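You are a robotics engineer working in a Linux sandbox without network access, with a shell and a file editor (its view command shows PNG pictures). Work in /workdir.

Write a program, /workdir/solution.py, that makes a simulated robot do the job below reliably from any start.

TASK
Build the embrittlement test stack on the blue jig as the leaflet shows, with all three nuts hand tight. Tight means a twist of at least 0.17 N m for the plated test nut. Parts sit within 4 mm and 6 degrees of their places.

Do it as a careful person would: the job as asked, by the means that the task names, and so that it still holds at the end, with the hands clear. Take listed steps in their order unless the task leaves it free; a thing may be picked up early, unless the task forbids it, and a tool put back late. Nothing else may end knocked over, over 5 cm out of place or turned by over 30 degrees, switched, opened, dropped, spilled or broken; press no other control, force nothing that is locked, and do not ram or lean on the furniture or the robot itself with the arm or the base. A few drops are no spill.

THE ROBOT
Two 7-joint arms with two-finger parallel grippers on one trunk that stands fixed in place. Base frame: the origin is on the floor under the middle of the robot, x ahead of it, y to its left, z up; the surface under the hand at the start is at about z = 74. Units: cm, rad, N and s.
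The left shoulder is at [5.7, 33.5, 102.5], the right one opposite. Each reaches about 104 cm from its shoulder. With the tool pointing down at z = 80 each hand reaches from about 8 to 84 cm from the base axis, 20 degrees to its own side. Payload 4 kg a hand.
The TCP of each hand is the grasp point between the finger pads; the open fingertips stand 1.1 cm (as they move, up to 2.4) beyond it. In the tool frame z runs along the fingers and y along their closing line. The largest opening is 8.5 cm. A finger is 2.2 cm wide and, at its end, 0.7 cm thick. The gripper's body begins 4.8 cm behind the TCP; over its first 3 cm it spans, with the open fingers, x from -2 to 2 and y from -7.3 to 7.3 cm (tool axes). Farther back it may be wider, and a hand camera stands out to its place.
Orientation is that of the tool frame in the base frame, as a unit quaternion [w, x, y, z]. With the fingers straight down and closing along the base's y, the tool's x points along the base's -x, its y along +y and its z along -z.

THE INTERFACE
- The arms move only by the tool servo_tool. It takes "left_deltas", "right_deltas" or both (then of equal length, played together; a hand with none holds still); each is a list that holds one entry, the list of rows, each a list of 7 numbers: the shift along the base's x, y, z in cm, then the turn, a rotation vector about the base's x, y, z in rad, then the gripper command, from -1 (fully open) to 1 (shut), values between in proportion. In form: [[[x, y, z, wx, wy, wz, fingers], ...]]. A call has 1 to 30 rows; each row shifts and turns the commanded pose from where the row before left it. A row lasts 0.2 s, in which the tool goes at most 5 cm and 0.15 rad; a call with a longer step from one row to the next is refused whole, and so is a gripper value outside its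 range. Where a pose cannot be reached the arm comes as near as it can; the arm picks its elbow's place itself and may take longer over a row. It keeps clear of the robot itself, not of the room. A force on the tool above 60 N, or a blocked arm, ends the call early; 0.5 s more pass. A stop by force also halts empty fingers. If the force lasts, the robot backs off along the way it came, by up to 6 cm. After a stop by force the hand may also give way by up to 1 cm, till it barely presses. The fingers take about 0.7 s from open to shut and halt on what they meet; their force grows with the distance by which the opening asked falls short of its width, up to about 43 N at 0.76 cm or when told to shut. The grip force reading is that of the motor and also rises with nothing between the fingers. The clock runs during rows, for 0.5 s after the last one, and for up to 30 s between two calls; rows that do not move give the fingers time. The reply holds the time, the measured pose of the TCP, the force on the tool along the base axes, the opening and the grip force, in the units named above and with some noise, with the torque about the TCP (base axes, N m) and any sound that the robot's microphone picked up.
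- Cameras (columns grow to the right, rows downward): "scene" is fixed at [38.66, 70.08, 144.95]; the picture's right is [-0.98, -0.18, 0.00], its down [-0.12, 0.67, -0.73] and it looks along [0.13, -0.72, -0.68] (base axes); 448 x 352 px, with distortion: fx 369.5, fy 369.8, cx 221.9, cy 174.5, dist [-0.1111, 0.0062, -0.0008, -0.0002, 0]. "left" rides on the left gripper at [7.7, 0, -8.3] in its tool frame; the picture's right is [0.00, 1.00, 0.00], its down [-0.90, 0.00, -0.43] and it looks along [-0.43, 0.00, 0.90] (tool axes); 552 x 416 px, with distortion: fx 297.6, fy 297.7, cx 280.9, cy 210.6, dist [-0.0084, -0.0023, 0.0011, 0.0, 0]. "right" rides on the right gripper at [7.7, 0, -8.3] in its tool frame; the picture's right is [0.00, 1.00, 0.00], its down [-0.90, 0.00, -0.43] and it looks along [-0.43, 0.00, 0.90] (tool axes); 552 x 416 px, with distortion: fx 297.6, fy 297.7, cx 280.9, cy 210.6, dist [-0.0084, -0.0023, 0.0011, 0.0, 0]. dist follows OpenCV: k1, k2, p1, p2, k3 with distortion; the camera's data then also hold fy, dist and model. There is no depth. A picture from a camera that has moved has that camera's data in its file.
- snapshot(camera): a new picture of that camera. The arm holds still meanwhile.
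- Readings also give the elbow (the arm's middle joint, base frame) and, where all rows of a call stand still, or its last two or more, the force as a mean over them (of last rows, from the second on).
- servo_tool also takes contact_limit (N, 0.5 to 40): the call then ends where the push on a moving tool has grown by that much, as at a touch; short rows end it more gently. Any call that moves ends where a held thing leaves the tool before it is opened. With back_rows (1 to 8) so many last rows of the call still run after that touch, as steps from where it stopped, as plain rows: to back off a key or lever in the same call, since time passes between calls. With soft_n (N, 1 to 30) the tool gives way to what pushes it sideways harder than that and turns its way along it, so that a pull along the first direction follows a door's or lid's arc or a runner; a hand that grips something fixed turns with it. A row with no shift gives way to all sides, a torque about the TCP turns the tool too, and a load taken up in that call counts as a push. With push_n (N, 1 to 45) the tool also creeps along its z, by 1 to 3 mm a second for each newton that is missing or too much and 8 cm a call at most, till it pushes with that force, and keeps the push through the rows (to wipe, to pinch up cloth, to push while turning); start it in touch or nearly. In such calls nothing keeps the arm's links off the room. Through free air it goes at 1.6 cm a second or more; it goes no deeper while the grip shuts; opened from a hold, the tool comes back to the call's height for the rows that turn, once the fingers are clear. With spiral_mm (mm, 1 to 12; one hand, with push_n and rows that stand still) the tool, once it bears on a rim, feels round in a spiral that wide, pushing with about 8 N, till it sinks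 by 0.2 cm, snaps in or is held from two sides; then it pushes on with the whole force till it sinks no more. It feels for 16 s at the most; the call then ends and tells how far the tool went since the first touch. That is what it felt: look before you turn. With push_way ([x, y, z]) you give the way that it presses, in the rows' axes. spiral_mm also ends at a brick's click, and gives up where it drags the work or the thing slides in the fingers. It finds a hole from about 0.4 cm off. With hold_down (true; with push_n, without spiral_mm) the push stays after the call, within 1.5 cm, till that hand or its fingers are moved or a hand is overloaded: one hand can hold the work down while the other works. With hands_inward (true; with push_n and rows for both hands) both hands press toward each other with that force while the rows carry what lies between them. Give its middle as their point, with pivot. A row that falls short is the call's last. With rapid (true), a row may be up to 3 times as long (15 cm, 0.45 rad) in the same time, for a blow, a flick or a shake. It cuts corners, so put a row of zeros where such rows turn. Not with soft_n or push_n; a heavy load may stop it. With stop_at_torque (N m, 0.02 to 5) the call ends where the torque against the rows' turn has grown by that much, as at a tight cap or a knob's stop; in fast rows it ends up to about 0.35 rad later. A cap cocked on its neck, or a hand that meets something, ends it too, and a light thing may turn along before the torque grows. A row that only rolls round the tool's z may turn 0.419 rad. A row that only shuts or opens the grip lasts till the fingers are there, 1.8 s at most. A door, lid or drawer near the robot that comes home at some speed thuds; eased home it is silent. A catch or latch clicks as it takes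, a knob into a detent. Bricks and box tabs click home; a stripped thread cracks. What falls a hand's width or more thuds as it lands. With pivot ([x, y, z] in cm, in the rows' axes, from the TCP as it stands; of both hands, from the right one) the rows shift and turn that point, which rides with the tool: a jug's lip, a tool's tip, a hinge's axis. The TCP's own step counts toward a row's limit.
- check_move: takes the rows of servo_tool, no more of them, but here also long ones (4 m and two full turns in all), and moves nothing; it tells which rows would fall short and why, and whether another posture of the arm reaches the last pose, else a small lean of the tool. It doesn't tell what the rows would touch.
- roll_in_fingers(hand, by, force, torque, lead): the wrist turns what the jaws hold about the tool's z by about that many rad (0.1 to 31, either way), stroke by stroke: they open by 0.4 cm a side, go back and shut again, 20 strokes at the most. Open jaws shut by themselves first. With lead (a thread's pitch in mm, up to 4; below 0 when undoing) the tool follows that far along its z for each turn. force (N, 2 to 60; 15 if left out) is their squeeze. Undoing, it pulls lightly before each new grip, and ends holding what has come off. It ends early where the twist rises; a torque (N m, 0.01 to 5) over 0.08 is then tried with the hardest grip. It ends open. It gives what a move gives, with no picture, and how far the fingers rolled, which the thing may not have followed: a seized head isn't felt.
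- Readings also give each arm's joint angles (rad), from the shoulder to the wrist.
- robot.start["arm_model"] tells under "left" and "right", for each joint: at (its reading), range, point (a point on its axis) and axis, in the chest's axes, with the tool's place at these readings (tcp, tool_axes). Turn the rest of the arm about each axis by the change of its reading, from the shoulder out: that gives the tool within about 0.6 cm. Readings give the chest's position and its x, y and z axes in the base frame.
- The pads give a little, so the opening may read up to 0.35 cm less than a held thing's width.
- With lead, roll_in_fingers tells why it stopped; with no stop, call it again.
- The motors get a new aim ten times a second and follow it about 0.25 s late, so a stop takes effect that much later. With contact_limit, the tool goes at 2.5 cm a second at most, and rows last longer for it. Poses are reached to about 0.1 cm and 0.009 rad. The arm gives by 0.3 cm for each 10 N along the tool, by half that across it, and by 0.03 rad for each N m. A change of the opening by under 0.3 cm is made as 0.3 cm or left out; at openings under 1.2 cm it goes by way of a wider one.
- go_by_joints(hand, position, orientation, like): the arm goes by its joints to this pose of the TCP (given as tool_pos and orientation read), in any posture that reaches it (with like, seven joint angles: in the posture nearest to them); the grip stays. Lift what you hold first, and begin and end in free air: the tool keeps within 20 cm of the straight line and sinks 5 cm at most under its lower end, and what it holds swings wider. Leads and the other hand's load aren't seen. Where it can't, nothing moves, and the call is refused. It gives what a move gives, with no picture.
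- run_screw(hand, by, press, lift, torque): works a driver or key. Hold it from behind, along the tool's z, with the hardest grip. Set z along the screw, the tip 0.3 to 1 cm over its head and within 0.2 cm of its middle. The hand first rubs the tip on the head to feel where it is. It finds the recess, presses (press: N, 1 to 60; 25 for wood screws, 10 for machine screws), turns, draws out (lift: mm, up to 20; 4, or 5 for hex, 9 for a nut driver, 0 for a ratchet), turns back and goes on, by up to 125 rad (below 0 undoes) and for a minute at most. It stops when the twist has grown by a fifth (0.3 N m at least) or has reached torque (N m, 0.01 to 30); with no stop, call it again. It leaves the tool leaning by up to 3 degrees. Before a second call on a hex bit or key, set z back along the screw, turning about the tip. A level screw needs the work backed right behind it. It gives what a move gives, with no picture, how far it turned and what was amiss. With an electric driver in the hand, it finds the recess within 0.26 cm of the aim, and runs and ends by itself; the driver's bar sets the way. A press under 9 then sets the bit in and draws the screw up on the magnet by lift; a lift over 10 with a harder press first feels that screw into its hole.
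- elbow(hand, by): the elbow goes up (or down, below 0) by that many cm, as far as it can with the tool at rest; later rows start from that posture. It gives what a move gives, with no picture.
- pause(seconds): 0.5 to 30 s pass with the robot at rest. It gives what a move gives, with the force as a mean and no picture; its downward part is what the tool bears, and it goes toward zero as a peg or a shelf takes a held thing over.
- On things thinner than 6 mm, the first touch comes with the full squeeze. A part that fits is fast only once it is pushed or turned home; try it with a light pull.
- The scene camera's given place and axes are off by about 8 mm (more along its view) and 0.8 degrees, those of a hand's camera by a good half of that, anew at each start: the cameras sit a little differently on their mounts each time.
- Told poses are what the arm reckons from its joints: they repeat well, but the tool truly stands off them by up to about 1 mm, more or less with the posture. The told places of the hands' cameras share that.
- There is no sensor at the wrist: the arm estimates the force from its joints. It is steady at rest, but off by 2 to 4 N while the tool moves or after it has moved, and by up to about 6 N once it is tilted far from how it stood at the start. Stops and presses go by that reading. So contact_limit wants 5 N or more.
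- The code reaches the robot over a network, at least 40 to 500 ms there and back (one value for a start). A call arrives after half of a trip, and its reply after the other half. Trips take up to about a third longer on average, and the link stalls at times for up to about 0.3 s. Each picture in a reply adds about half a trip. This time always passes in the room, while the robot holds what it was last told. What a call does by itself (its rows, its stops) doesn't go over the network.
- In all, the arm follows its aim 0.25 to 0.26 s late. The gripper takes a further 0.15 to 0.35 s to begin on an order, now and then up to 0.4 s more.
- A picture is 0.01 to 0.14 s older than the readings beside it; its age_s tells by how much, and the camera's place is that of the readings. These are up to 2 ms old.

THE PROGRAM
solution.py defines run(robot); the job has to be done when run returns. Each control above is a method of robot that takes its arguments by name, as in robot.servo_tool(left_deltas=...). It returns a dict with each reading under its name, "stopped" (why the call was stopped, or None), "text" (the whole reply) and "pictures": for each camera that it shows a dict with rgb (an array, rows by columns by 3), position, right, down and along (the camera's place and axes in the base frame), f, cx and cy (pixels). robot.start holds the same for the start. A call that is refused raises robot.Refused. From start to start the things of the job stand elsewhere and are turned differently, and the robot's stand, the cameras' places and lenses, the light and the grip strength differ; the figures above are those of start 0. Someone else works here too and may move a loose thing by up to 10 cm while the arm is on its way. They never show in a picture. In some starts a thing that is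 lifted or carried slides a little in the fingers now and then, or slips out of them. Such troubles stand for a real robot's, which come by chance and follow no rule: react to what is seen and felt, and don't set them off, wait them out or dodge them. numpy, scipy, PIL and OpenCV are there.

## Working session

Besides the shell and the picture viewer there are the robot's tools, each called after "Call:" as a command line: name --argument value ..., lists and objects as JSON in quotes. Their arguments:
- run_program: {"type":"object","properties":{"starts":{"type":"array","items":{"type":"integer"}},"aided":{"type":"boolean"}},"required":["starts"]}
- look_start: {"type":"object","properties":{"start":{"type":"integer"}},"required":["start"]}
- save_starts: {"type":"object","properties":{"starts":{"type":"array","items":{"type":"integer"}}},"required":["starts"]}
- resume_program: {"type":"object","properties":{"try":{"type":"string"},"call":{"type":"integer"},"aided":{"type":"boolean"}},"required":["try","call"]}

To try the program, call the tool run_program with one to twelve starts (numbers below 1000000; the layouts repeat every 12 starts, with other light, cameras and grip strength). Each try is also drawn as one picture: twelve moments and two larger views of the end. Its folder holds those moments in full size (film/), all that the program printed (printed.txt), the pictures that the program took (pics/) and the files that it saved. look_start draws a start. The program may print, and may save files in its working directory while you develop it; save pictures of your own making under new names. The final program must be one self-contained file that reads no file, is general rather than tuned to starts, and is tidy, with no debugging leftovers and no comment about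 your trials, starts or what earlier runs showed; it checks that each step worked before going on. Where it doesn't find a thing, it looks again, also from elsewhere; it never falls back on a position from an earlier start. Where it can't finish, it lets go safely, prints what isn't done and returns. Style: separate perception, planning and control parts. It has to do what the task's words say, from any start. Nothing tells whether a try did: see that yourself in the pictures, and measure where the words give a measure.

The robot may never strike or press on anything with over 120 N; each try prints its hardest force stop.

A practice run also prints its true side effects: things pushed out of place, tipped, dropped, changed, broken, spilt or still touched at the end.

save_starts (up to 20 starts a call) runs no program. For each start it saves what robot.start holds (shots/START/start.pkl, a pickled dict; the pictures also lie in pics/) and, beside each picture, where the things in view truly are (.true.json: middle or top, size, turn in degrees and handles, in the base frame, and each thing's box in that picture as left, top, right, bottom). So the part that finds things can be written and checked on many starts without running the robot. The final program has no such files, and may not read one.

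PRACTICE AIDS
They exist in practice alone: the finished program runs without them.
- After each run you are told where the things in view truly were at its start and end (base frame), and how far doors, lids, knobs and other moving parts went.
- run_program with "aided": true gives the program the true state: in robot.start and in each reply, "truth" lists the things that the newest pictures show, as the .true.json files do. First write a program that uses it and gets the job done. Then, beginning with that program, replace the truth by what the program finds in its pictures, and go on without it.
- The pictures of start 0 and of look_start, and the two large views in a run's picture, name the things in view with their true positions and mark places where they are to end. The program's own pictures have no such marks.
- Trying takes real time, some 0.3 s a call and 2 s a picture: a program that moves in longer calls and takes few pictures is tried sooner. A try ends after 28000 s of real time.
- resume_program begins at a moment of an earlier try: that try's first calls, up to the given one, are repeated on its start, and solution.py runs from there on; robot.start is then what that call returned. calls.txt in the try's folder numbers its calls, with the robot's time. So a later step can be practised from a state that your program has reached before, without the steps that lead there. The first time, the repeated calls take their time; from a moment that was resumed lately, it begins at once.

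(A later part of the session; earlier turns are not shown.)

View /workdir/v/a.png

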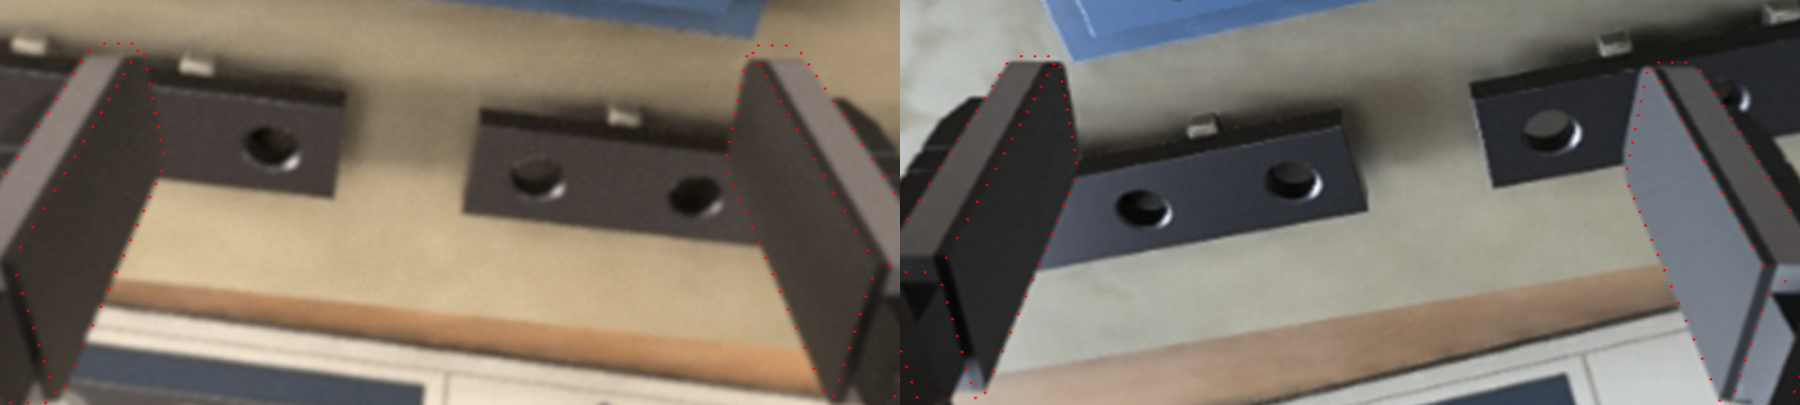

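```bash
cd /workdir && ls -la . src dev && cat src/a_head.py src/b_shapes.py
```

```text
.:
total 44
drwxr-xr-x  9 agent agent 4096 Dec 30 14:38 .
drwxr-xr-x 22 root  root  4096 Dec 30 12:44 ..
drwxr-xr-x  2 agent agent 4096 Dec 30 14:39 dev
drwxr-xr-x  2 agent agent 4096 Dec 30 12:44 pics
drwxr-xr-x 15 agent agent 4096 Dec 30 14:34 runs
drwxr-xr-x 34 agent agent 4096 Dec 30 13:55 shots
-rw-r--r--  1 agent agent 4990 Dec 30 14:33 solution.py
drwxr-xr-x  2 agent agent 4096 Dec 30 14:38 src
drwxr-xr-x  3 agent agent 4096 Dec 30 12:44 start0
drwxr-xr-x  2 agent agent 4096 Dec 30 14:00 v

dev:
total 52
drwxr-xr-x 2 agent agent 4096 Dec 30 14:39 .
drwxr-xr-x 9 agent agent 4096 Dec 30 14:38 ..
-rw-r--r-- 1 agent agent 3140 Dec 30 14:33 base.py
-rw-r--r-- 1 agent agent  733 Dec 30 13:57 e1.py
-rw-r--r-- 1 agent agent 1020 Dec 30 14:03 e2.py
-rw-r--r-- 1 agent agent 1347 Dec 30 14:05 e3.py
-rw-r--r-- 1 agent agent 2039 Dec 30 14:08 e4.py
-rw-r--r-- 1 agent agent 1160 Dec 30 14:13 e5.py
-rw-r--r-- 1 agent agent 1850 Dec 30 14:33 e6.py
-rw-r--r-- 1 agent agent 1003 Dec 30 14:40 lab.py
-rw-r--r-- 1 agent agent 1129 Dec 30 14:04 mont.py
-rw-r--r-- 1 agent agent  993 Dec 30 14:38 t1.py
-rw-r--r-- 1 agent agent 1740 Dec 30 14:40 t2.py

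src:
total 32
drwxr-xr-x 2 agent agent 4096 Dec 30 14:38 .
drwxr-xr-x 9 agent agent 4096 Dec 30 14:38 ..
-rw-r--r-- 1 agent agent 2454 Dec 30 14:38 a_head.py
-rw-r--r-- 1 agent agent 6776 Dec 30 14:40 b_shapes.py
-rw-r--r-- 1 agent agent 9792 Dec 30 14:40 c_vision.py
"""Builds the embrittlement test stack on the blue jig.

Leaflet order: three bolts head down in the pockets, a plate, three sleeves, a plate,
three washers, three nuts turned hand tight. Lengths are in cm, angles in rad.

Parts of this file: geometry, shapes, perception, planning, control, the job.
"""
from functools import cached_property

import cv2
import numpy as np
from scipy import ndimage
from scipy.spatial import cKDTree
from scipy.spatial.transform import Rotation

# ======================================================================================
# Geometry
# ======================================================================================

EX, EY, UP = np.eye(3)
DEG = np.pi / 180


def unit(v):
    v = np.asarray(v, float)
    return v / np.maximum(np.linalg.norm(v, axis=-1, keepdims=True), 1e-12)


def norm(v):
    return float(np.linalg.norm(v))


def rot(v):
    """Rotation matrix of a rotation vector."""
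    return cv2.Rodrigues(np.asarray(v, float))[0]


def rotvec(R):
    return Rotation.from_matrix(R).as_rotvec()


def angle_between(a, b):
    return float(np.arctan2(norm(np.cross(a, b)), np.dot(a, b)))


def swing(a, b):
    """The smallest rotation that takes direction a to direction b."""
    return rot(unit(np.cross(a, b)) * angle_between(a, b))


def wrap(angle, period=2 * np.pi):
    return (angle + period / 2) % period - period / 2


def heading(angle):
    return np.array([np.cos(angle), np.sin(angle), 0.0])


def bearing(v):
    return float(np.arctan2(v[1], v[0]))


class Pose:
    """Place p and axes R of a frame."""

    def __init__(self, p=(0, 0, 0), R=None):
        self.p = np.array(p, float)
        self.R = np.eye(3) if R is None else np.array(R, float)

    def __call__(self, points):
        return np.asarray(points, float) @ self.R.T + self.p

    def __matmul__(self, other):
        return Pose(self(other.p), self.R @ other.R)

    def local(self, points):
        return (np.asarray(points, float) - self.p) @ self.R

    def inverse(self):
        return Pose(-self.p @ self.R, self.R.T)

    def shifted(self, by):
        return Pose(self.p + by, self.R)

    def turned(self, R):
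        return Pose(self.p, R @ self.R)

    @property
    def axis(self):
        return self.R[:, 2]

    @property
    def yaw(self):
        """Turn about the vertical that is left when the z axis is swung upright."""
        return bearing((swing(self.axis, UP) @ self.R)[:, 0])


# ======================================================================================
# Shapes
# ======================================================================================

def regular_polygon(sides, across_flats):
    a = (np.arange(sides) + 0.5) * 2 * np.pi / sides
    return np.c_[np.cos(a), np.sin(a)] * across_flats / 2 / np.cos(np.pi / sides)


def rectangle(length, width):
    return np.array([[1, -1], [1, 1], [-1, 1], [-1, -1]]) * [length / 2, width / 2]


def at_height(outline, z):
    return np.c_[outline, np.full(len(outline), z)]


class Solid:
    """A convex prism along z."""

    def __init__(self, outline, low, high):
        sides = np.roll(outline, -1, 0) - outline
        self.side_normals = unit(np.c_[sides[:, 1], -sides[:, 0], np.zeros(len(sides))])
        self.normals = np.vstack([self.side_normals, UP, -UP])
        self.offsets = np.r_[np.sum(self.side_normals[:, :2] * outline, 1), high, -low]
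        self.corners = np.vstack([at_height(outline, low), at_height(outline, high)])

    def hides(self, points, eye, grow):
        """Which of the points lie behind this solid as seen from the eye."""
        room = self.offsets + grow - points @ self.normals.T
        rate = (eye - points) @ self.normals.T
        t = room / np.where(np.abs(rate) < 1e-9, 1e-9, rate)
        enters = np.where(rate < 0, t, 0).max(1)
        leaves = np.where(rate >= 0, t, 1).min(1)
        return np.maximum(enters, 0) < leaves

    def distance(self, points):
        """A lower bound of the points' distance from the solid; below 0 inside."""
        return (points @ self.normals.T - self.offsets).max(1)


class Shape:
    """Convex solids and the edges that show on them; the origin is the middle, z the axis."""

    def __init__(self, spacing):
        self.spacing = spacing
        self.solids, self.barrels = [], []
        self.edges = np.zeros((0, 13))      # place, tangent, two face normals, weight

    def line(self, a, b, normal_a, normal_b, weight=1.0):
        count = max(2, round(norm(b - a) / self.spacing))
        t = (np.arange(count)[:, None] + 0.7) / (count + 0.4)
        rest = np.r_[unit(b - a), normal_a, normal_b, weight]
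        self.edges = np.vstack([self.edges, np.c_[a + t * (b - a), np.tile(rest, (count, 1))]])

    def circle(self, radius, z, facing, rim=False, centre=(0, 0), weight=1.0):
        """A circle on a face that looks up (facing 1) or down; a rim also bounds a barrel."""
        count = round(2 * np.pi * radius / self.spacing)
        out = np.array([heading(a) for a in np.arange(count) * 2 * np.pi / count])
        face = np.tile(UP * facing, (count, 1))
        rows = np.c_[out * radius + [*centre, z], np.cross(UP, out), face, out if rim else face,
                     np.full(count, weight)]
        self.edges = np.vstack([self.edges, rows])
        return self

    def outline(self, corners, z, weight=1.0):
        """A polygon on a face that looks up."""
        points = at_height(corners, z)
        for a, b in zip(points, np.roll(points, -1, 0)):
            self.line(a, b, UP, UP, weight)
        return self

    def block(self, corners, low, high, foot=1.0, sides=1.0, top=1.0):
        solid = Solid(corners, low, high)
        self.solids.append(solid)
        below, above, normals = at_height(corners, low), at_height(corners, high), solid.side_normals
        for i in range(len(corners)):
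            self.line(above[i - 1], above[i], UP, normals[i - 1], top)
            self.line(below[i - 1], below[i], -UP, normals[i - 1], foot)
            self.line(below[i], above[i], normals[i - 1], normals[i], sides)
        return self

    def barrel(self, radius, low, high):
        self.solids.append(Solid(regular_polygon(12, 1.94 * radius), low, high))
        self.barrels.append((radius, low, high))
        return self

    @cached_property
    def corners(self):
        return np.vstack([solid.corners for solid in self.solids])

    @cached_property
    def radius(self):
        return float(np.linalg.norm(self.corners, axis=1).max())

    def hides(self, points, eye, grow):
        return np.any([solid.hides(points, eye, grow) for solid in self.solids], 0)

    def distance(self, points):
        return np.min([solid.distance(points) for solid in self.solids], 0)

    def seen_from(self, eye):
        """Places, tangents and weights of the edges that show from the eye (own frame)."""
        e = self.edges[self.edges[:, 12] > 0]
        sight = unit(eye - e[:, :3])
        shows = np.maximum(np.sum(sight * e[:, 6:9], 1), np.sum(sight * e[:, 9:12], 1)) > 0.12
        rows = [e[shows][:, [0, 1, 2, 3, 4, 5, 12]]]
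        for radius, low, high in self.barrels:
            away = norm(eye[:2])
            if away > 1.3 * radius:
                count = max(1, round((high - low) * away / norm(eye) / self.spacing))
                z = low + (np.arange(count) + 0.5) / count * (high - low)
                for side in (-1, 1):
                    x, y, _ = radius * heading(bearing(eye) + side * np.arccos(radius / away))
                    rows.append(np.array([[x, y, h, 0, 0, 1, 1] for h in z]))
        rows = np.vstack(rows)
        rows = rows[~self.hides(rows[:, :3], eye, -0.04)]
        return rows[:, :3], rows[:, 3:6], rows[:, 6]


PITCH = 5.5                 # from one bolt to the next
HEXAGON = regular_polygon(6, 2.4)


def jig_shape(a=20.0,b=6.96,c=0.45,d=17.0,e=4.37,f=2.66):
    shape = Shape(0.45).block(rectangle(a, b), -1.3, c, foot=0.5, sides=0)
    shape.block(rectangle(d, e), c, 1.3, foot=0, sides=0)
    for slot in (-1, 0, 1):
        shape.outline(regular_polygon(6, f) + [slot * PITCH, 0], 1.23, 0.4)
    return shape


def fingertip(gap):
    """How far the fingertips stand beyond the TCP at this opening."""
    lean = np.clip(0.656 - (8.5 - gap) / 11.43, -1, 1)
    return 5.715 * np.sqrt(1 - lean ** 2) - 3.28


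ACROSS_TOOL = Pose(R=np.array([EY, UP, EX]).T)      # outlines in the tool's y and z, drawn out along its x


def finger_solids(gap):
    """The finger and its linkage on the +y side, in ACROSS_TOOL axes."""
    y, z = gap / 2, fingertip(gap)
    finger = [(y, z), (y, z - 3.7), (y + 1.6, z - 3.7), (y + 1.2, z - 0.8), (y + 0.75, z)]
    wide = max(y + 3.1, 6.3)
    linkage = [(y, z - 3.7), (min(y, 0.8), -9.5), (wide, -9.5), (wide, -6.5), (y + 3.1, z - 4.7), (y + 1.6, z - 3.7)]
    hull = cv2.convexHull(np.float32(linkage))[:, 0].astype(float)
    return [Solid(np.array(finger), -1.15, 1.15), Solid(hull, -1.9, 1.9)]


def pads_shape(w=2.2,g=4.26,t=0.65,lo=-2.65,hi=1.1,x0=0.0):
    """The two pads of the fully open gripper, in the tool frame."""
    shape = Shape(0.25)
    for side in (-1, 1):
        shape.block(rectangle(w, t) + [x0, side * (g + t / 2)], lo, hi)
    return shape
```

```bash
cd /workdir && cat src/c_vision.py && cat dev/lab.py dev/mont.py
```

```text
# ======================================================================================
# Perception: cameras and edge fitting
# ======================================================================================

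MOUNT = Pose([7.7, 0, -8.27], np.array([[0, 1, 0], [-0.9026, 0, -0.4305], [-0.4305, 0, 0.9026]]).T)


def sample(image, uv):
    """Bilinear values of an image at pixel places of any shape."""
    flat = uv.reshape(-1, 2).astype(np.float32)
    rows = np.pad(flat, ((0, -len(flat) % 1024), (0, 0))).reshape(-1, 1024, 2)
    values = cv2.remap(image, rows, None, cv2.INTER_LINEAR, borderMode=cv2.BORDER_REPLICATE)
    return values.reshape(-1, *image.shape[2:])[:len(flat)].reshape(*uv.shape[:-1], *image.shape[2:])


class Camera:
    """How a camera truly sits, relative to its told place."""

    def __init__(self):
        self.error = Pose()


class View:
    """One picture, freed of distortion, with the place it was taken from."""

    def __init__(self, picture, camera, tcp=None, gap=None):
        self.camera, self.gap, self.finger_margin = camera, gap, 0.15
        u, _, vt = np.linalg.svd(np.array([picture[k] for k in ("right", "down", "along")]).T)
        self.told = Pose(picture["position"], u @ vt)
        if tcp is not None:
            self.told = Pose(tcp, self.tool.R) @ MOUNT
        self.focal = np.array([picture["f"], picture.get("fy", picture["f"])])
        self.centre = np.array([picture["cx"], picture["cy"]])
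        lens = np.array([[self.focal[0], 0, self.centre[0]], [0, self.focal[1], self.centre[1]], [0, 0, 1]])
        self.rgb = cv2.undistort(np.ascontiguousarray(picture["rgb"], np.uint8), lens,
                                 np.array(picture.get("dist", np.zeros(5)), float))
        self.size = np.array(self.rgb.shape[1::-1])

    @property
    def pose(self):
        return self.told @ self.camera.error

    @property
    def tool(self):
        return self.told @ MOUNT.inverse()

    def project(self, points):
        local = self.pose.local(points)
        return local[..., :2] / np.maximum(local[..., 2:], 0.5) * self.focal + self.centre

    def ray(self, uv):
        xy = (np.asarray(uv, float) - self.centre) / self.focal
        return unit(np.concatenate([xy, np.ones_like(xy[..., :1])], -1) @ self.pose.R.T)

    def on_level(self, uv, z):
        ray, eye = self.ray(uv), self.pose.p
        return eye + ray * (z - eye[2]) / np.minimum(ray[..., 2:], -0.05)

    def scale(self, point):
        """Pixels for each cm at that point."""
        return self.focal[0] / max(self.pose.local(point)[2], 1.0)

    def inside(self, uv, margin=4):
        return np.all((uv > margin) & (uv < self.size - 1 - margin), -1)

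    @cached_property
    def gradient(self):
        """Change of the three colours along the columns and along the rows."""
        image = self.rgb.astype(np.float32) / max(float(np.median(self.rgb)), 40.0)
        grey = image.mean(2, keepdims=True)
        image = cv2.GaussianBlur(grey + 2 * (image - grey), (0, 0), 0.7)
        return cv2.Scharr(image, -1, 1, 0) / 32, cv2.Scharr(image, -1, 0, 1) / 32

    @cached_property
    def grain(self):
        """The gradient that plain surfaces have."""
        gx, gy = self.gradient
        return max(float(np.sqrt(np.percentile((gx ** 2 + gy ** 2).sum(2), 40))), 0.008)

    @cached_property
    def edge_field(self):
        """Direction of the edges as a doubled angle; its length nears 1 on clear edges."""
        gx, gy = self.gradient
        xx, yy, xy = (gx * gx).sum(2), (gy * gy).sum(2), (gx * gy).sum(2)
        strength = xx + yy
        floor = (2.5 * self.grain) ** 2 + 0.3 * cv2.dilate(strength, np.ones((5, 5), np.uint8))
        return np.dstack([xx - yy, 2 * xy]) * (1.3 / (strength + floor))[..., None]


class Thing:
    """A shape at a pose."""

    def __init__(self, kind, pose, score=0.0):
        self.kind, self.pose, self.score = kind, pose, score

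    @property
    def shape(self):
        return SHAPES[self.kind]

    @property
    def p(self):
        return self.pose.p

    def at(self, pose):
        return Thing(self.kind, pose, self.score)

    def hides(self, points, eye, grow=0.0):
        middle = points.mean(0)
        spread = np.linalg.norm(points - middle, axis=1).max()
        if norm(np.cross(self.p - eye, unit(middle - eye))) > self.shape.radius + spread + 0.5:
            return np.zeros(len(points), bool)
        return self.shape.hides(self.pose.local(points), self.pose.local(eye), grow)


class Trace:
    """The edges of a thing as one view should show them."""

    def __init__(self, view, thing, others=()):
        eye = view.pose.p
        points, tangents, weights = thing.shape.seen_from(thing.pose.local(eye))
        points, tangents = thing.pose(points), tangents @ thing.pose.R.T
        uv = view.project(points)
        step = view.project(points + 0.01 * tangents) - uv
        length = np.linalg.norm(step, axis=1) / (0.01 * view.scale(thing.p))
        keep = view.inside(uv) & (length > 0.2)
        if thing.kind != "pads":
            keep &= ~behind_fingers(view, points)
        for other in others:
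            keep &= ~other.hides(points, eye, -0.03)
        self.view, self.points, self.uv = view, points[keep], uv[keep]
        self.weights = (weights * np.minimum(length, 1))[keep]
        self.normals = unit(step[keep])[:, ::-1] * [-1, 1]
        self.share = self.weights.sum() / max(np.sum(weights * np.minimum(length, 1)), 1e-9)

    def agreement(self, field, uv):
        """How well the edge field runs along each edge point, put at these pixels."""
        nx, ny = self.normals.T
        values = sample(field, uv)
        return values[..., 0] * (nx * nx - ny * ny) + values[..., 1] * 2 * nx * ny

    def match(self, reach):
        """Offsets along the normals to the nearest clear edges, and the trust in each."""
        steps = np.arange(-reach - 0.5, reach + 0.75, 0.5)
        along = self.normals[:, ::-1] * [1, -1]
        uv = self.uv[:, None] + steps[:, None] * self.normals[:, None]
        gx, gy = (sum(sample(g, uv + k * along[:, None]) for k in (-1, 0, 1)) / 3 for g in self.view.gradient)
        nx, ny = self.normals[:, 0, None, None], self.normals[:, 1, None, None]
        energy = ((gx * nx + gy * ny) ** 2).sum(2) - 2 * ((gx * ny - gy * nx) ** 2).sum(2)
        profile = np.sqrt(np.maximum(energy, 0))
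        before, here, after = profile[:, :-2], profile[:, 1:-1], profile[:, 2:]
        clear = here / (here + 4 * self.view.grain + 0.5 * profile.max(1, keepdims=True))
        merit = clear * np.exp(-0.5 * (steps[1:-1] / (0.7 * reach)) ** 2) * ((here > before) & (here >= after))
        rows, best = np.arange(len(merit)), merit.argmax(1)
        a, b, c = before[rows, best], here[rows, best], after[rows, best]
        offsets = steps[1:-1][best] + 0.25 * np.clip((a - c) / np.minimum(a - 2 * b + c, -1e-9), -1, 1)
        trust = b ** 2 / (b ** 2 + (3 * self.view.grain) ** 2) * (merit[rows, best] > 0)
        return offsets, trust * self.weights / (1 + (offsets / (0.35 * reach)) ** 2)

    def slopes(self):
        """Pixels that each edge point moves along its normal for each cm (camera axes)."""
        local = self.view.pose.local(self.points)
        n = self.normals * self.view.focal
        return np.c_[n, -np.sum(n * local[:, :2], 1) / local[:, 2]] / local[:, 2:], local

    def motion(self, about):
        """The same for a shift of the thing and a turn about a point (base axes)."""
        slope = self.slopes()[0] @ self.view.pose.R.T
        return np.c_[slope, np.cross(self.points - about, slope)]


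def behind_fingers(view, points):
    """Which points the hand's own fingers hide."""
    if view.gap is None:
        return np.zeros(len(points), bool)
    frame = view.tool @ ACROSS_TOOL
    points, eye = frame.local(points), frame.local(view.pose.p)
    return np.any([solid.hides(points * side, eye * side, view.finger_margin)
                   for solid in finger_solids(view.gap) for side in ([1, 1, 1], [-1, 1, 1])], 0)


def calibrate(views, jig, others=(), reaches=(10, 10, 7, 7, 5, 5, 4, 4, 3, 2.5, 2, 1.5, 1.5), log=None):
    """Fits the jig's pose and the camera's place on its mount to views from many sides."""
    camera, count = views[0].camera, len(views)
    stiffness = np.r_[1e-2, 1e-2, 1e-2, 1e7, 1e7, 1, [1 / 0.4 ** 2] * 3, [1 / 0.008 ** 2] * 3,
                      ([1 / 0.03 ** 2] * 3 + [1 / 0.0007 ** 2] * 3) * count]
    for reach in reaches:
        normal = np.diag(stiffness)
        pull = np.zeros(len(stiffness))
        pull[3:5] = stiffness[3:5] * np.cross(jig.pose.axis, UP)[:2]
        pull[6:12] = -stiffness[6:12] * np.r_[camera.error.p, rotvec(camera.error.R)]
        res=[]
        for i, view in enumerate(views):
            for thing in (jig, Thing("pads", view.tool)) if reach <= 4 else (jig,):
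                trace = Trace(view, thing, others)
                offsets, trust = trace.match(reach)
                slope, local = trace.slopes()
                rows = np.zeros((len(offsets), len(stiffness)))
                rows[:, 6:12] = -np.c_[slope, np.cross(local, slope)]
                if thing is jig:
                    rows[:, :6] = trace.motion(jig.p)
                    rows[:, 12 + 6 * i:18 + 6 * i] = rows[:, 6:12]
                else:
                    trust = trust / count
                normal += rows.T @ (rows * trust[:, None])
                pull += rows.T @ (offsets * trust)
                res.append((trace,offsets,trust,rows,thing))
        step = np.linalg.solve(normal, pull)
        jig = jig.at(jig.pose.turned(rot(step[3:6])).shifted(step[:3]))
        camera.error = camera.error @ Pose(step[6:9], rot(step[9:12]))
    if log is not None: log[:]=[res,step,np.linalg.inv(normal)]
    return jig


import pickle,sys,glob,os
import numpy as np, cv2
np.set_printoptions(precision=3,suppress=True,linewidth=200)
sys.path.insert(0,'/workdir/dev')
from mont import mont
for f in sorted(glob.glob('/workdir/src/*.py')): exec(compile(open(f).read(),f,'exec'))
def load(run):
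    st,D,T=pickle.load(open(f'/workdir/runs/{run}/data.pkl','rb'))
    cams={'left':Camera(),'right':Camera()}; V={'left':[],'right':[]}
    for side,r,sn in D: V[side].append(View(sn['pictures'][side],cams[side],r[side+'_tool_pos'],r[side+'_finger_gap']))
    return st,V,T
def draw(view,things,s=3,crop=None,others=()):
    im=cv2.resize(view.rgb[...,::-1],None,fx=s,fy=s,interpolation=cv2.INTER_CUBIC)
    for t in things:
        tr=Trace(view,t,others)
        for u in tr.uv: cv2.circle(im,tuple(int(round(x*16)) for x in (u+.5)*s-.5),14,(0,0,255),-1,cv2.LINE_AA,4)
    if crop:
        c=np.clip((view.project(things[0].p)).astype(int),crop,view.size-crop)*s; w=crop*s
        im=im[c[1]-w:c[1]+w,c[0]-w:c[0]+w]
    return im
import cv2,glob,numpy as np,sys
def mont(files,out,cols=3,scale=1.0,crop=None):
    ims=[]
    for f in files:
        im=cv2.imread(f) if isinstance(f,str) else f
        if crop: im=im[crop[1]:crop[3],crop[0]:crop[2]]
        im=cv2.resize(im,None,fx=scale,fy=scale,interpolation=cv2.INTER_CUBIC if scale>1 else cv2.INTER_AREA)
        if isinstance(f,str): cv2.putText(im,f.split('/')[-1][:-4],(3,14),0,0.5,(0,255,0),1)
        ims.append(im)
    h=max(i.shape[0] for i in ims); w=max(i.shape[1] for i in ims)
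    ims=[np.pad(i,((0,h-i.shape[0]),(0,w-i.shape[1]),(0,0))) for i in ims]
    while len(ims)%cols: ims.append(ims[0]*0)
    cv2.imwrite(out,np.vstack([np.hstack(ims[i:i+cols]) for i in range(0,len(ims),cols)]))
if __name__=='__main__':
    run=sys.argv[1]; f=sorted(glob.glob(f'runs/{run}*/pics/*.png'))[3:]
    sel=eval('f['+sys.argv[2]+']') if ':' in sys.argv[2] else [x for x in f if int(x.split('/')[-1].split('_')[0]) in eval('['+sys.argv[2]+']')]
    mont(sel,'v/a.png',int(sys.argv[3]) if len(sys.argv)>3 else 3,float(sys.argv[4]) if len(sys.argv)>4 else 1.0, eval(sys.argv[5]) if len(sys.argv)>5 else None)
```

```bash
cd /workdir && cat dev/base.py dev/e6.py; ls runs shots | head -80
```

```text
import time, pickle
import numpy as np
from scipy.spatial.transform import Rotation as Rot
np.set_printoptions(precision=2,suppress=True,linewidth=200)
DOWN = np.array([[-1.,0,0],[0,1,0],[0,0,-1]])
def rot(v): return Rot.from_rotvec(v).as_matrix()
def rvec(R): return Rot.from_matrix(R).as_rotvec()
def quat_R(q): return Rot.from_quat([q[1],q[2],q[3],q[0]]).as_matrix()
def unit(v): v=np.asarray(v,float); return v/np.linalg.norm(v)
CAM_P=np.array([7.7,0,-8.3])
def down(yaw=0,pitch=0,roll=0):
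    return rot([0,0,np.radians(yaw)])@rot([0,-np.radians(pitch),0])@rot([np.radians(roll),0,0])@DOWN
def gcmd(gap): return float(np.clip(1-2*gap/8.5,-1,1))
class Arm:
    def __init__(s,robot,side):
        s.robot=robot; s.side=side; s.sg=1 if side=='left' else -1; s.take(robot.start); s.grip=gcmd(s.gap); s.quiet=False; s.cp=s.p.copy(); s.ca=s.ypr()
    def take(s,r):
        s.r=r; s.p=np.array(r[s.side+'_tool_pos'],float); s.R=quat_R(r[s.side+'_orientation'])
        s.gap=r[s.side+'_finger_gap']; s.F=np.array(r[s.side+'_contact_force']); s.q=np.array(r[s.side+'_joint angles'])
        return r
    def ypr(s):
        y,p,r=Rot.from_matrix(s.R@DOWN.T).as_euler('ZYX',degrees=True)
        y=s.sg*((s.sg*y+80)%360-80)
        return np.array([y,-p,r])
    def log(s,r,tag):
        if not s.quiet: print(f"t={r['t']:.1f} {s.side[0]} {tag} p={s.p} ypr={s.ypr()} gap={s.gap} F={s.F} T={r[s.side+'_ft_torque']} gf={r[s.side+'_grip_force']} stop={str(r['stopped'])[:70]}",[ (k,v) for k,v in r.items() if not k.startswith(('left','right','chest','stopped')) and k not in ('t','text','stopped','truth','pictures')])
    def rows(s,rows,**k):
        r=s.take(s.robot.servo_tool(**{s.side+'_deltas':[[[float(x) for x in row] for row in rows]]},**k))
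        s.log(r,f'n={len(rows)} {k}')
        return r
    def move(s,p,ypr=None,step=4.,tail=0,**k):
        a=s.ca; b=a if ypr is None else np.array(list(ypr)+[0]*(3-len(ypr)),float)
        d=np.array(p,float)-s.cp
        n=max(1,int(np.ceil(max(np.linalg.norm(d)/step,np.radians(np.linalg.norm(b-a))/0.125))))
        Rs=[down(*(a+(b-a)*i/n)) for i in range(n+1)]
        rows=[list(d/n)+list(rvec(Rs[i+1]@Rs[i].T))+[s.grip] for i in range(n)]+[[0]*6+[s.grip]]*tail
        for i in range(0,len(rows),30): r=s.rows(rows[i:i+30],**k)
        if r['stopped']: u=unit(d); s.cp=s.cp+u*((s.p-s.cp)@u)
        else: s.cp=np.array(p,float)
        s.ca=b
        return r
    def fingers(s,gap,n=2):
        s.grip=gcmd(gap); return s.rows([[0]*6+[s.grip]]*n)
    def look(s,target,dist,yaw=0,pitch=0,roll=0):
        R=down(yaw,pitch,roll); along=R@unit([-.43,0,.9031])
        s.move(np.array(target)-along*dist-R@CAM_P,(yaw,pitch,roll))
        return s.snap()
    def snap(s):
        r=s.robot.snapshot(camera=s.side); s.truth=r.get('truth'); s.last=r; return r
def near(truth,name,p,n=1):
    c=sorted([t for t in truth if name in t['name']],key=lambda t:np.linalg.norm(np.array(t['centre'])-p))
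    return c[0] if c else None
def show(a,name,p):
    t=near(a.r.get('truth',[]),{'plate':'hardened plate'}.get(name,name),p)
    if t: print('     truth',name,t['centre'],t['yaw'],t['tilt'])
def wrist_ok(A,p,R,lim=71.5):
    S=np.array([5.7,33.5*A.sg,102.5]); W=np.array(p)-R[:,2]*30.95
    return np.linalg.norm(W-S)<lim
def tilted(yaw,pitch,az):
    # lean along azimuth az
    R=rot(np.radians(pitch)*np.array([np.sin(np.radians(az)),-np.cos(np.radians(az)),0]))@down(yaw)
    y,p,r=Rot.from_matrix(R@DOWN.T).as_euler('ZYX',degrees=True)
    y=yaw+(y-yaw+180)%360-180
    return (y,-p,r)
def view(A,target,dist,spin,lean=0):
    az=np.degrees(np.arctan2(target[1]-33.5*A.sg,target[0]-5.7))
    for l in range(lean,40,4):
        ypr=tilted(az+A.sg*spin,l,az); R=down(*ypr)
        p=np.array(target)-R@unit([-.43,0,.9031])*dist-R@CAM_P
        if wrist_ok(A,p,R): break
    A.move(p,ypr,tail=1); A.snap()
    DATA.append((A.side,{k:v for k,v in A.r.items() if k not in('text','pictures')},A.last))
    if np.linalg.norm(A.p-p)>.3: print('short',A.p-p,A.q)
DATA=[]
def run(robot):
    L=Arm(robot,'left'); R=Arm(robot,'right'); L.quiet=R.quiet=True
    truth=robot.start['truth']
    J=np.array(near(truth,'jig',[60,0,76])['centre'])+[0,0,1.3]
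    things={tuple(t['centre']):t for t in truth}
    R.move([38,-42,105],(-30,0))
    for A in (L,R):
        for dist,spin,lean,off in ((22,20,0,0),(23,80,-8,0),(22,140,0,0),(23,200,10,0),(24,70,25,0)):
            view(A,J,dist,spin,lean)
        for dx,dy in ((10,10),(8,32),(-12,30)):
            view(A,J+[dx,A.sg*dy,-3],36,20)
            for t in A.last['truth']: things[tuple(t['centre'])]=t
        for c,t in things.items():
            if ('test' in t['name'] and 'leaflet' not in t['name'] or 'sleeve' in t['name']) and (c[1]>=0)==(A is L):
                d=26 if 'bolt' in t['name'] or c[1]>J[1]+32 else 23
                view(A,c,d+1,15); view(A,c,d,95)
        A.move([38,42*A.sg,105],(30*A.sg,0))
    pickle.dump((robot.start,DATA,list(things.values())),open('data.pkl','wb'))
runs:
003_start2
004_start2
005_start2
006_start4
007_start4
008_start4
009_start4
010_start0
010_start10
010_start3
010_start5
010_start7
010_start9

shots:
0
1
10
11
12
13
14
15
16
17
18
19
2
20
21
22
23
24
25
26
27
28
29
3
30
31
4
5
6
7
8
9
```

```bash
cd /workdir && python3 dev/mont.py 010_start0 0:12 3 0.9 && ls runs/010_start0/pics | head -100 | tr '\n' ' '; cat shots/0/pics/000_left.true.json 2>/dev/null | head -50; ls shots/0 shots/0/pics
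```

```text
000_left.json 000_left.png 000_right.json 000_right.png 000_scene.json 000_scene.png 003_left.json 003_left.png 006_left.json 006_left.png 008_left.json 008_left.png 011_left.json 011_left.png 013_left.json 013_left.png 016_left.json 016_left.png 018_left.json 018_left.png 020_left.json 020_left.png 023_left.json 023_left.png 025_left.json 025_left.png 028_left.json 028_left.png 030_left.json 030_left.png 033_left.json 033_left.png 035_left.json 035_left.png 038_left.json 038_left.png 040_left.json 040_left.png 043_left.json 043_left.png 045_left.json 045_left.png 049_right.json 049_right.png 052_right.json 052_right.png 054_right.json 054_right.png 057_right.json 057_right.png 059_right.json 059_right.png 062_right.json 062_right.png 064_right.json 064_right.png 066_right.json 066_right.png 069_right.json 069_right.png 071_right.json 071_right.png 074_right.json 074_right.png 076_right.json 076_right.png 079_right.json 079_right.png 081_right.json 081_right.png 084_right.json 084_right.png 086_right.json 086_right.png {"time_s": 0.0, "things": [{"name": "hardened plate", "centre": [69.5, 5.0, 76.3], "size": [15.6, 4.0, 1.0], "yaw": -90.0, "tilt": 0, "foot_top_z": [75.8, 76.8], "box": [174, 288, 240, 311]}, {"name": "hardened plate", "centre": [69.5, -15.0, 76.3], "size": [15.6, 4.0, 1.0], "yaw": -90.0, "tilt": 0, "foot_top_z": [75.8, 76.8], "box": [23, 289, 114, 312]}, {"name": "plated test bolt", "centre": [52.4, -8.1, 77.7], "size": [2.4, 2.8, 7.5], "yaw": 179.0, "tilt": 0, "foot_top_z": [74.0, 81.5], "box": [59, 196, 104, 231]}, {"name": "spacer sleeve", "centre": [75.0, 23.6, 76.2], "size": [2.8, 2.8, 2.5], "yaw": 140.0, "tilt": 0, "foot_top_z": [75.0, 77.5], "box": [293, 312, 311, 334]}, {"name": "hardened washer", "centre": [58.0, -20.5, 76.0], "size":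 [3.1, 3.1, 0.4], "yaw": -90.0, "tilt": 0, "foot_top_z": [75.8, 76.2], "box": [7, 232, 31, 252]}, {"name": "plated test bolt", "centre": [57.8, 32.2, 75.0], "size": [2.4, 2.8, 7.5], "yaw": -63.0, "tilt": 94, "foot_top_z": [73.6, 76.5], "box": [334, 221, 383, 252]}, {"name": "spacer sleeve", "centre": [67.5, 18.5, 76.2], "size": [2.8, 2.8, 2.5], "yaw": 35.0, "tilt": 0, "foot_top_z": [75.0, 77.5], "box": [263, 278, 282, 302]}, {"name": "hardened washer", "centre": [58.0, -27.0, 76.0], "size": [3.1, 3.1, 0.4], "yaw": -90.0, "tilt": 0, "foot_top_z": [75.8, 76.2]}, {"name": "plated test bolt", "centre": [50.2, 26.0, 77.7], "size": [2.4, 2.8, 7.5], "yaw": 162.0, "tilt": 0, "foot_top_z": [74.0, 81.5], "box": [313, 180, 335, 214]}, {"name": "spacer sleeve", "centre": [44.0, 2.3, 75.2], "size": [2.8, 2.8, 2.5], "yaw": -112.0, "tilt": 0, "foot_top_z": [74.0, 76.5], "box": [136, 136, 165, 163]}, {"name": "hardened washer", "centre": [58.0, -33.5, 76.0], "size": [3.1, 3.1, 0.4], "yaw": -90.0, "tilt": 0, "foot_top_z": [75.8, 76.2]}, {"name": "plated test nut", "centre": [74.2, -34.5, 75.7], "size": [2.4, 2.8, 1.5], "yaw": -150.0, "tilt": 0, "foot_top_z": [75.0, 76.5]}, {"name": "plated test nut", "centre": [53.0, -31.4, 75.3], "size": [2.4, 2.8, 1.5], "yaw": 103.0, "tilt": 36, "foot_top_z": [73.6, 77.0]}, {"name": "plated test nut", "centre": [67.2, -42.1, 74.7], "size": [2.4, 2.8, 1.5], "yaw": 68.0, "tilt": 0, "foot_top_z": [74.0, 75.5]}, {"name": "bolt jig", "centre": [59.5, -5.0, 76.3], "size": [20.0, 7.0, 2.6], "yaw": -90.0, "tilt": 0, "foot_top_z": [75.0, 77.6], "box": [47, 227, 189, 271]}, {"name": "blue t-shirt", "centre": [66.0, 42.3, 78.1], "corners": [[81.1, 35.8, 74.7], [76.4, 50.6, 74.2], [58.0, 48.2, 79.4], [59.1, 33.3, 74.1]], "top_z": 87.6, "own_corners": [[67.0, 32.8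, 74.3], [64.3, 43.3, 74.2], [79.2, 34.2, 75.2], [60.4, 35.4, 74.1]], "lies_open": 0.12, "neck": [69.5, 53.2, 74.4], "box": [352, 226, 518, 344]}]}shots/0:
pics
start.pkl

shots/0/pics:
000_left.json
000_left.png
000_left.true.json
000_right.json
000_right.png
000_right.true.json
000_scene.json
000_scene.png
000_scene.true.json
```

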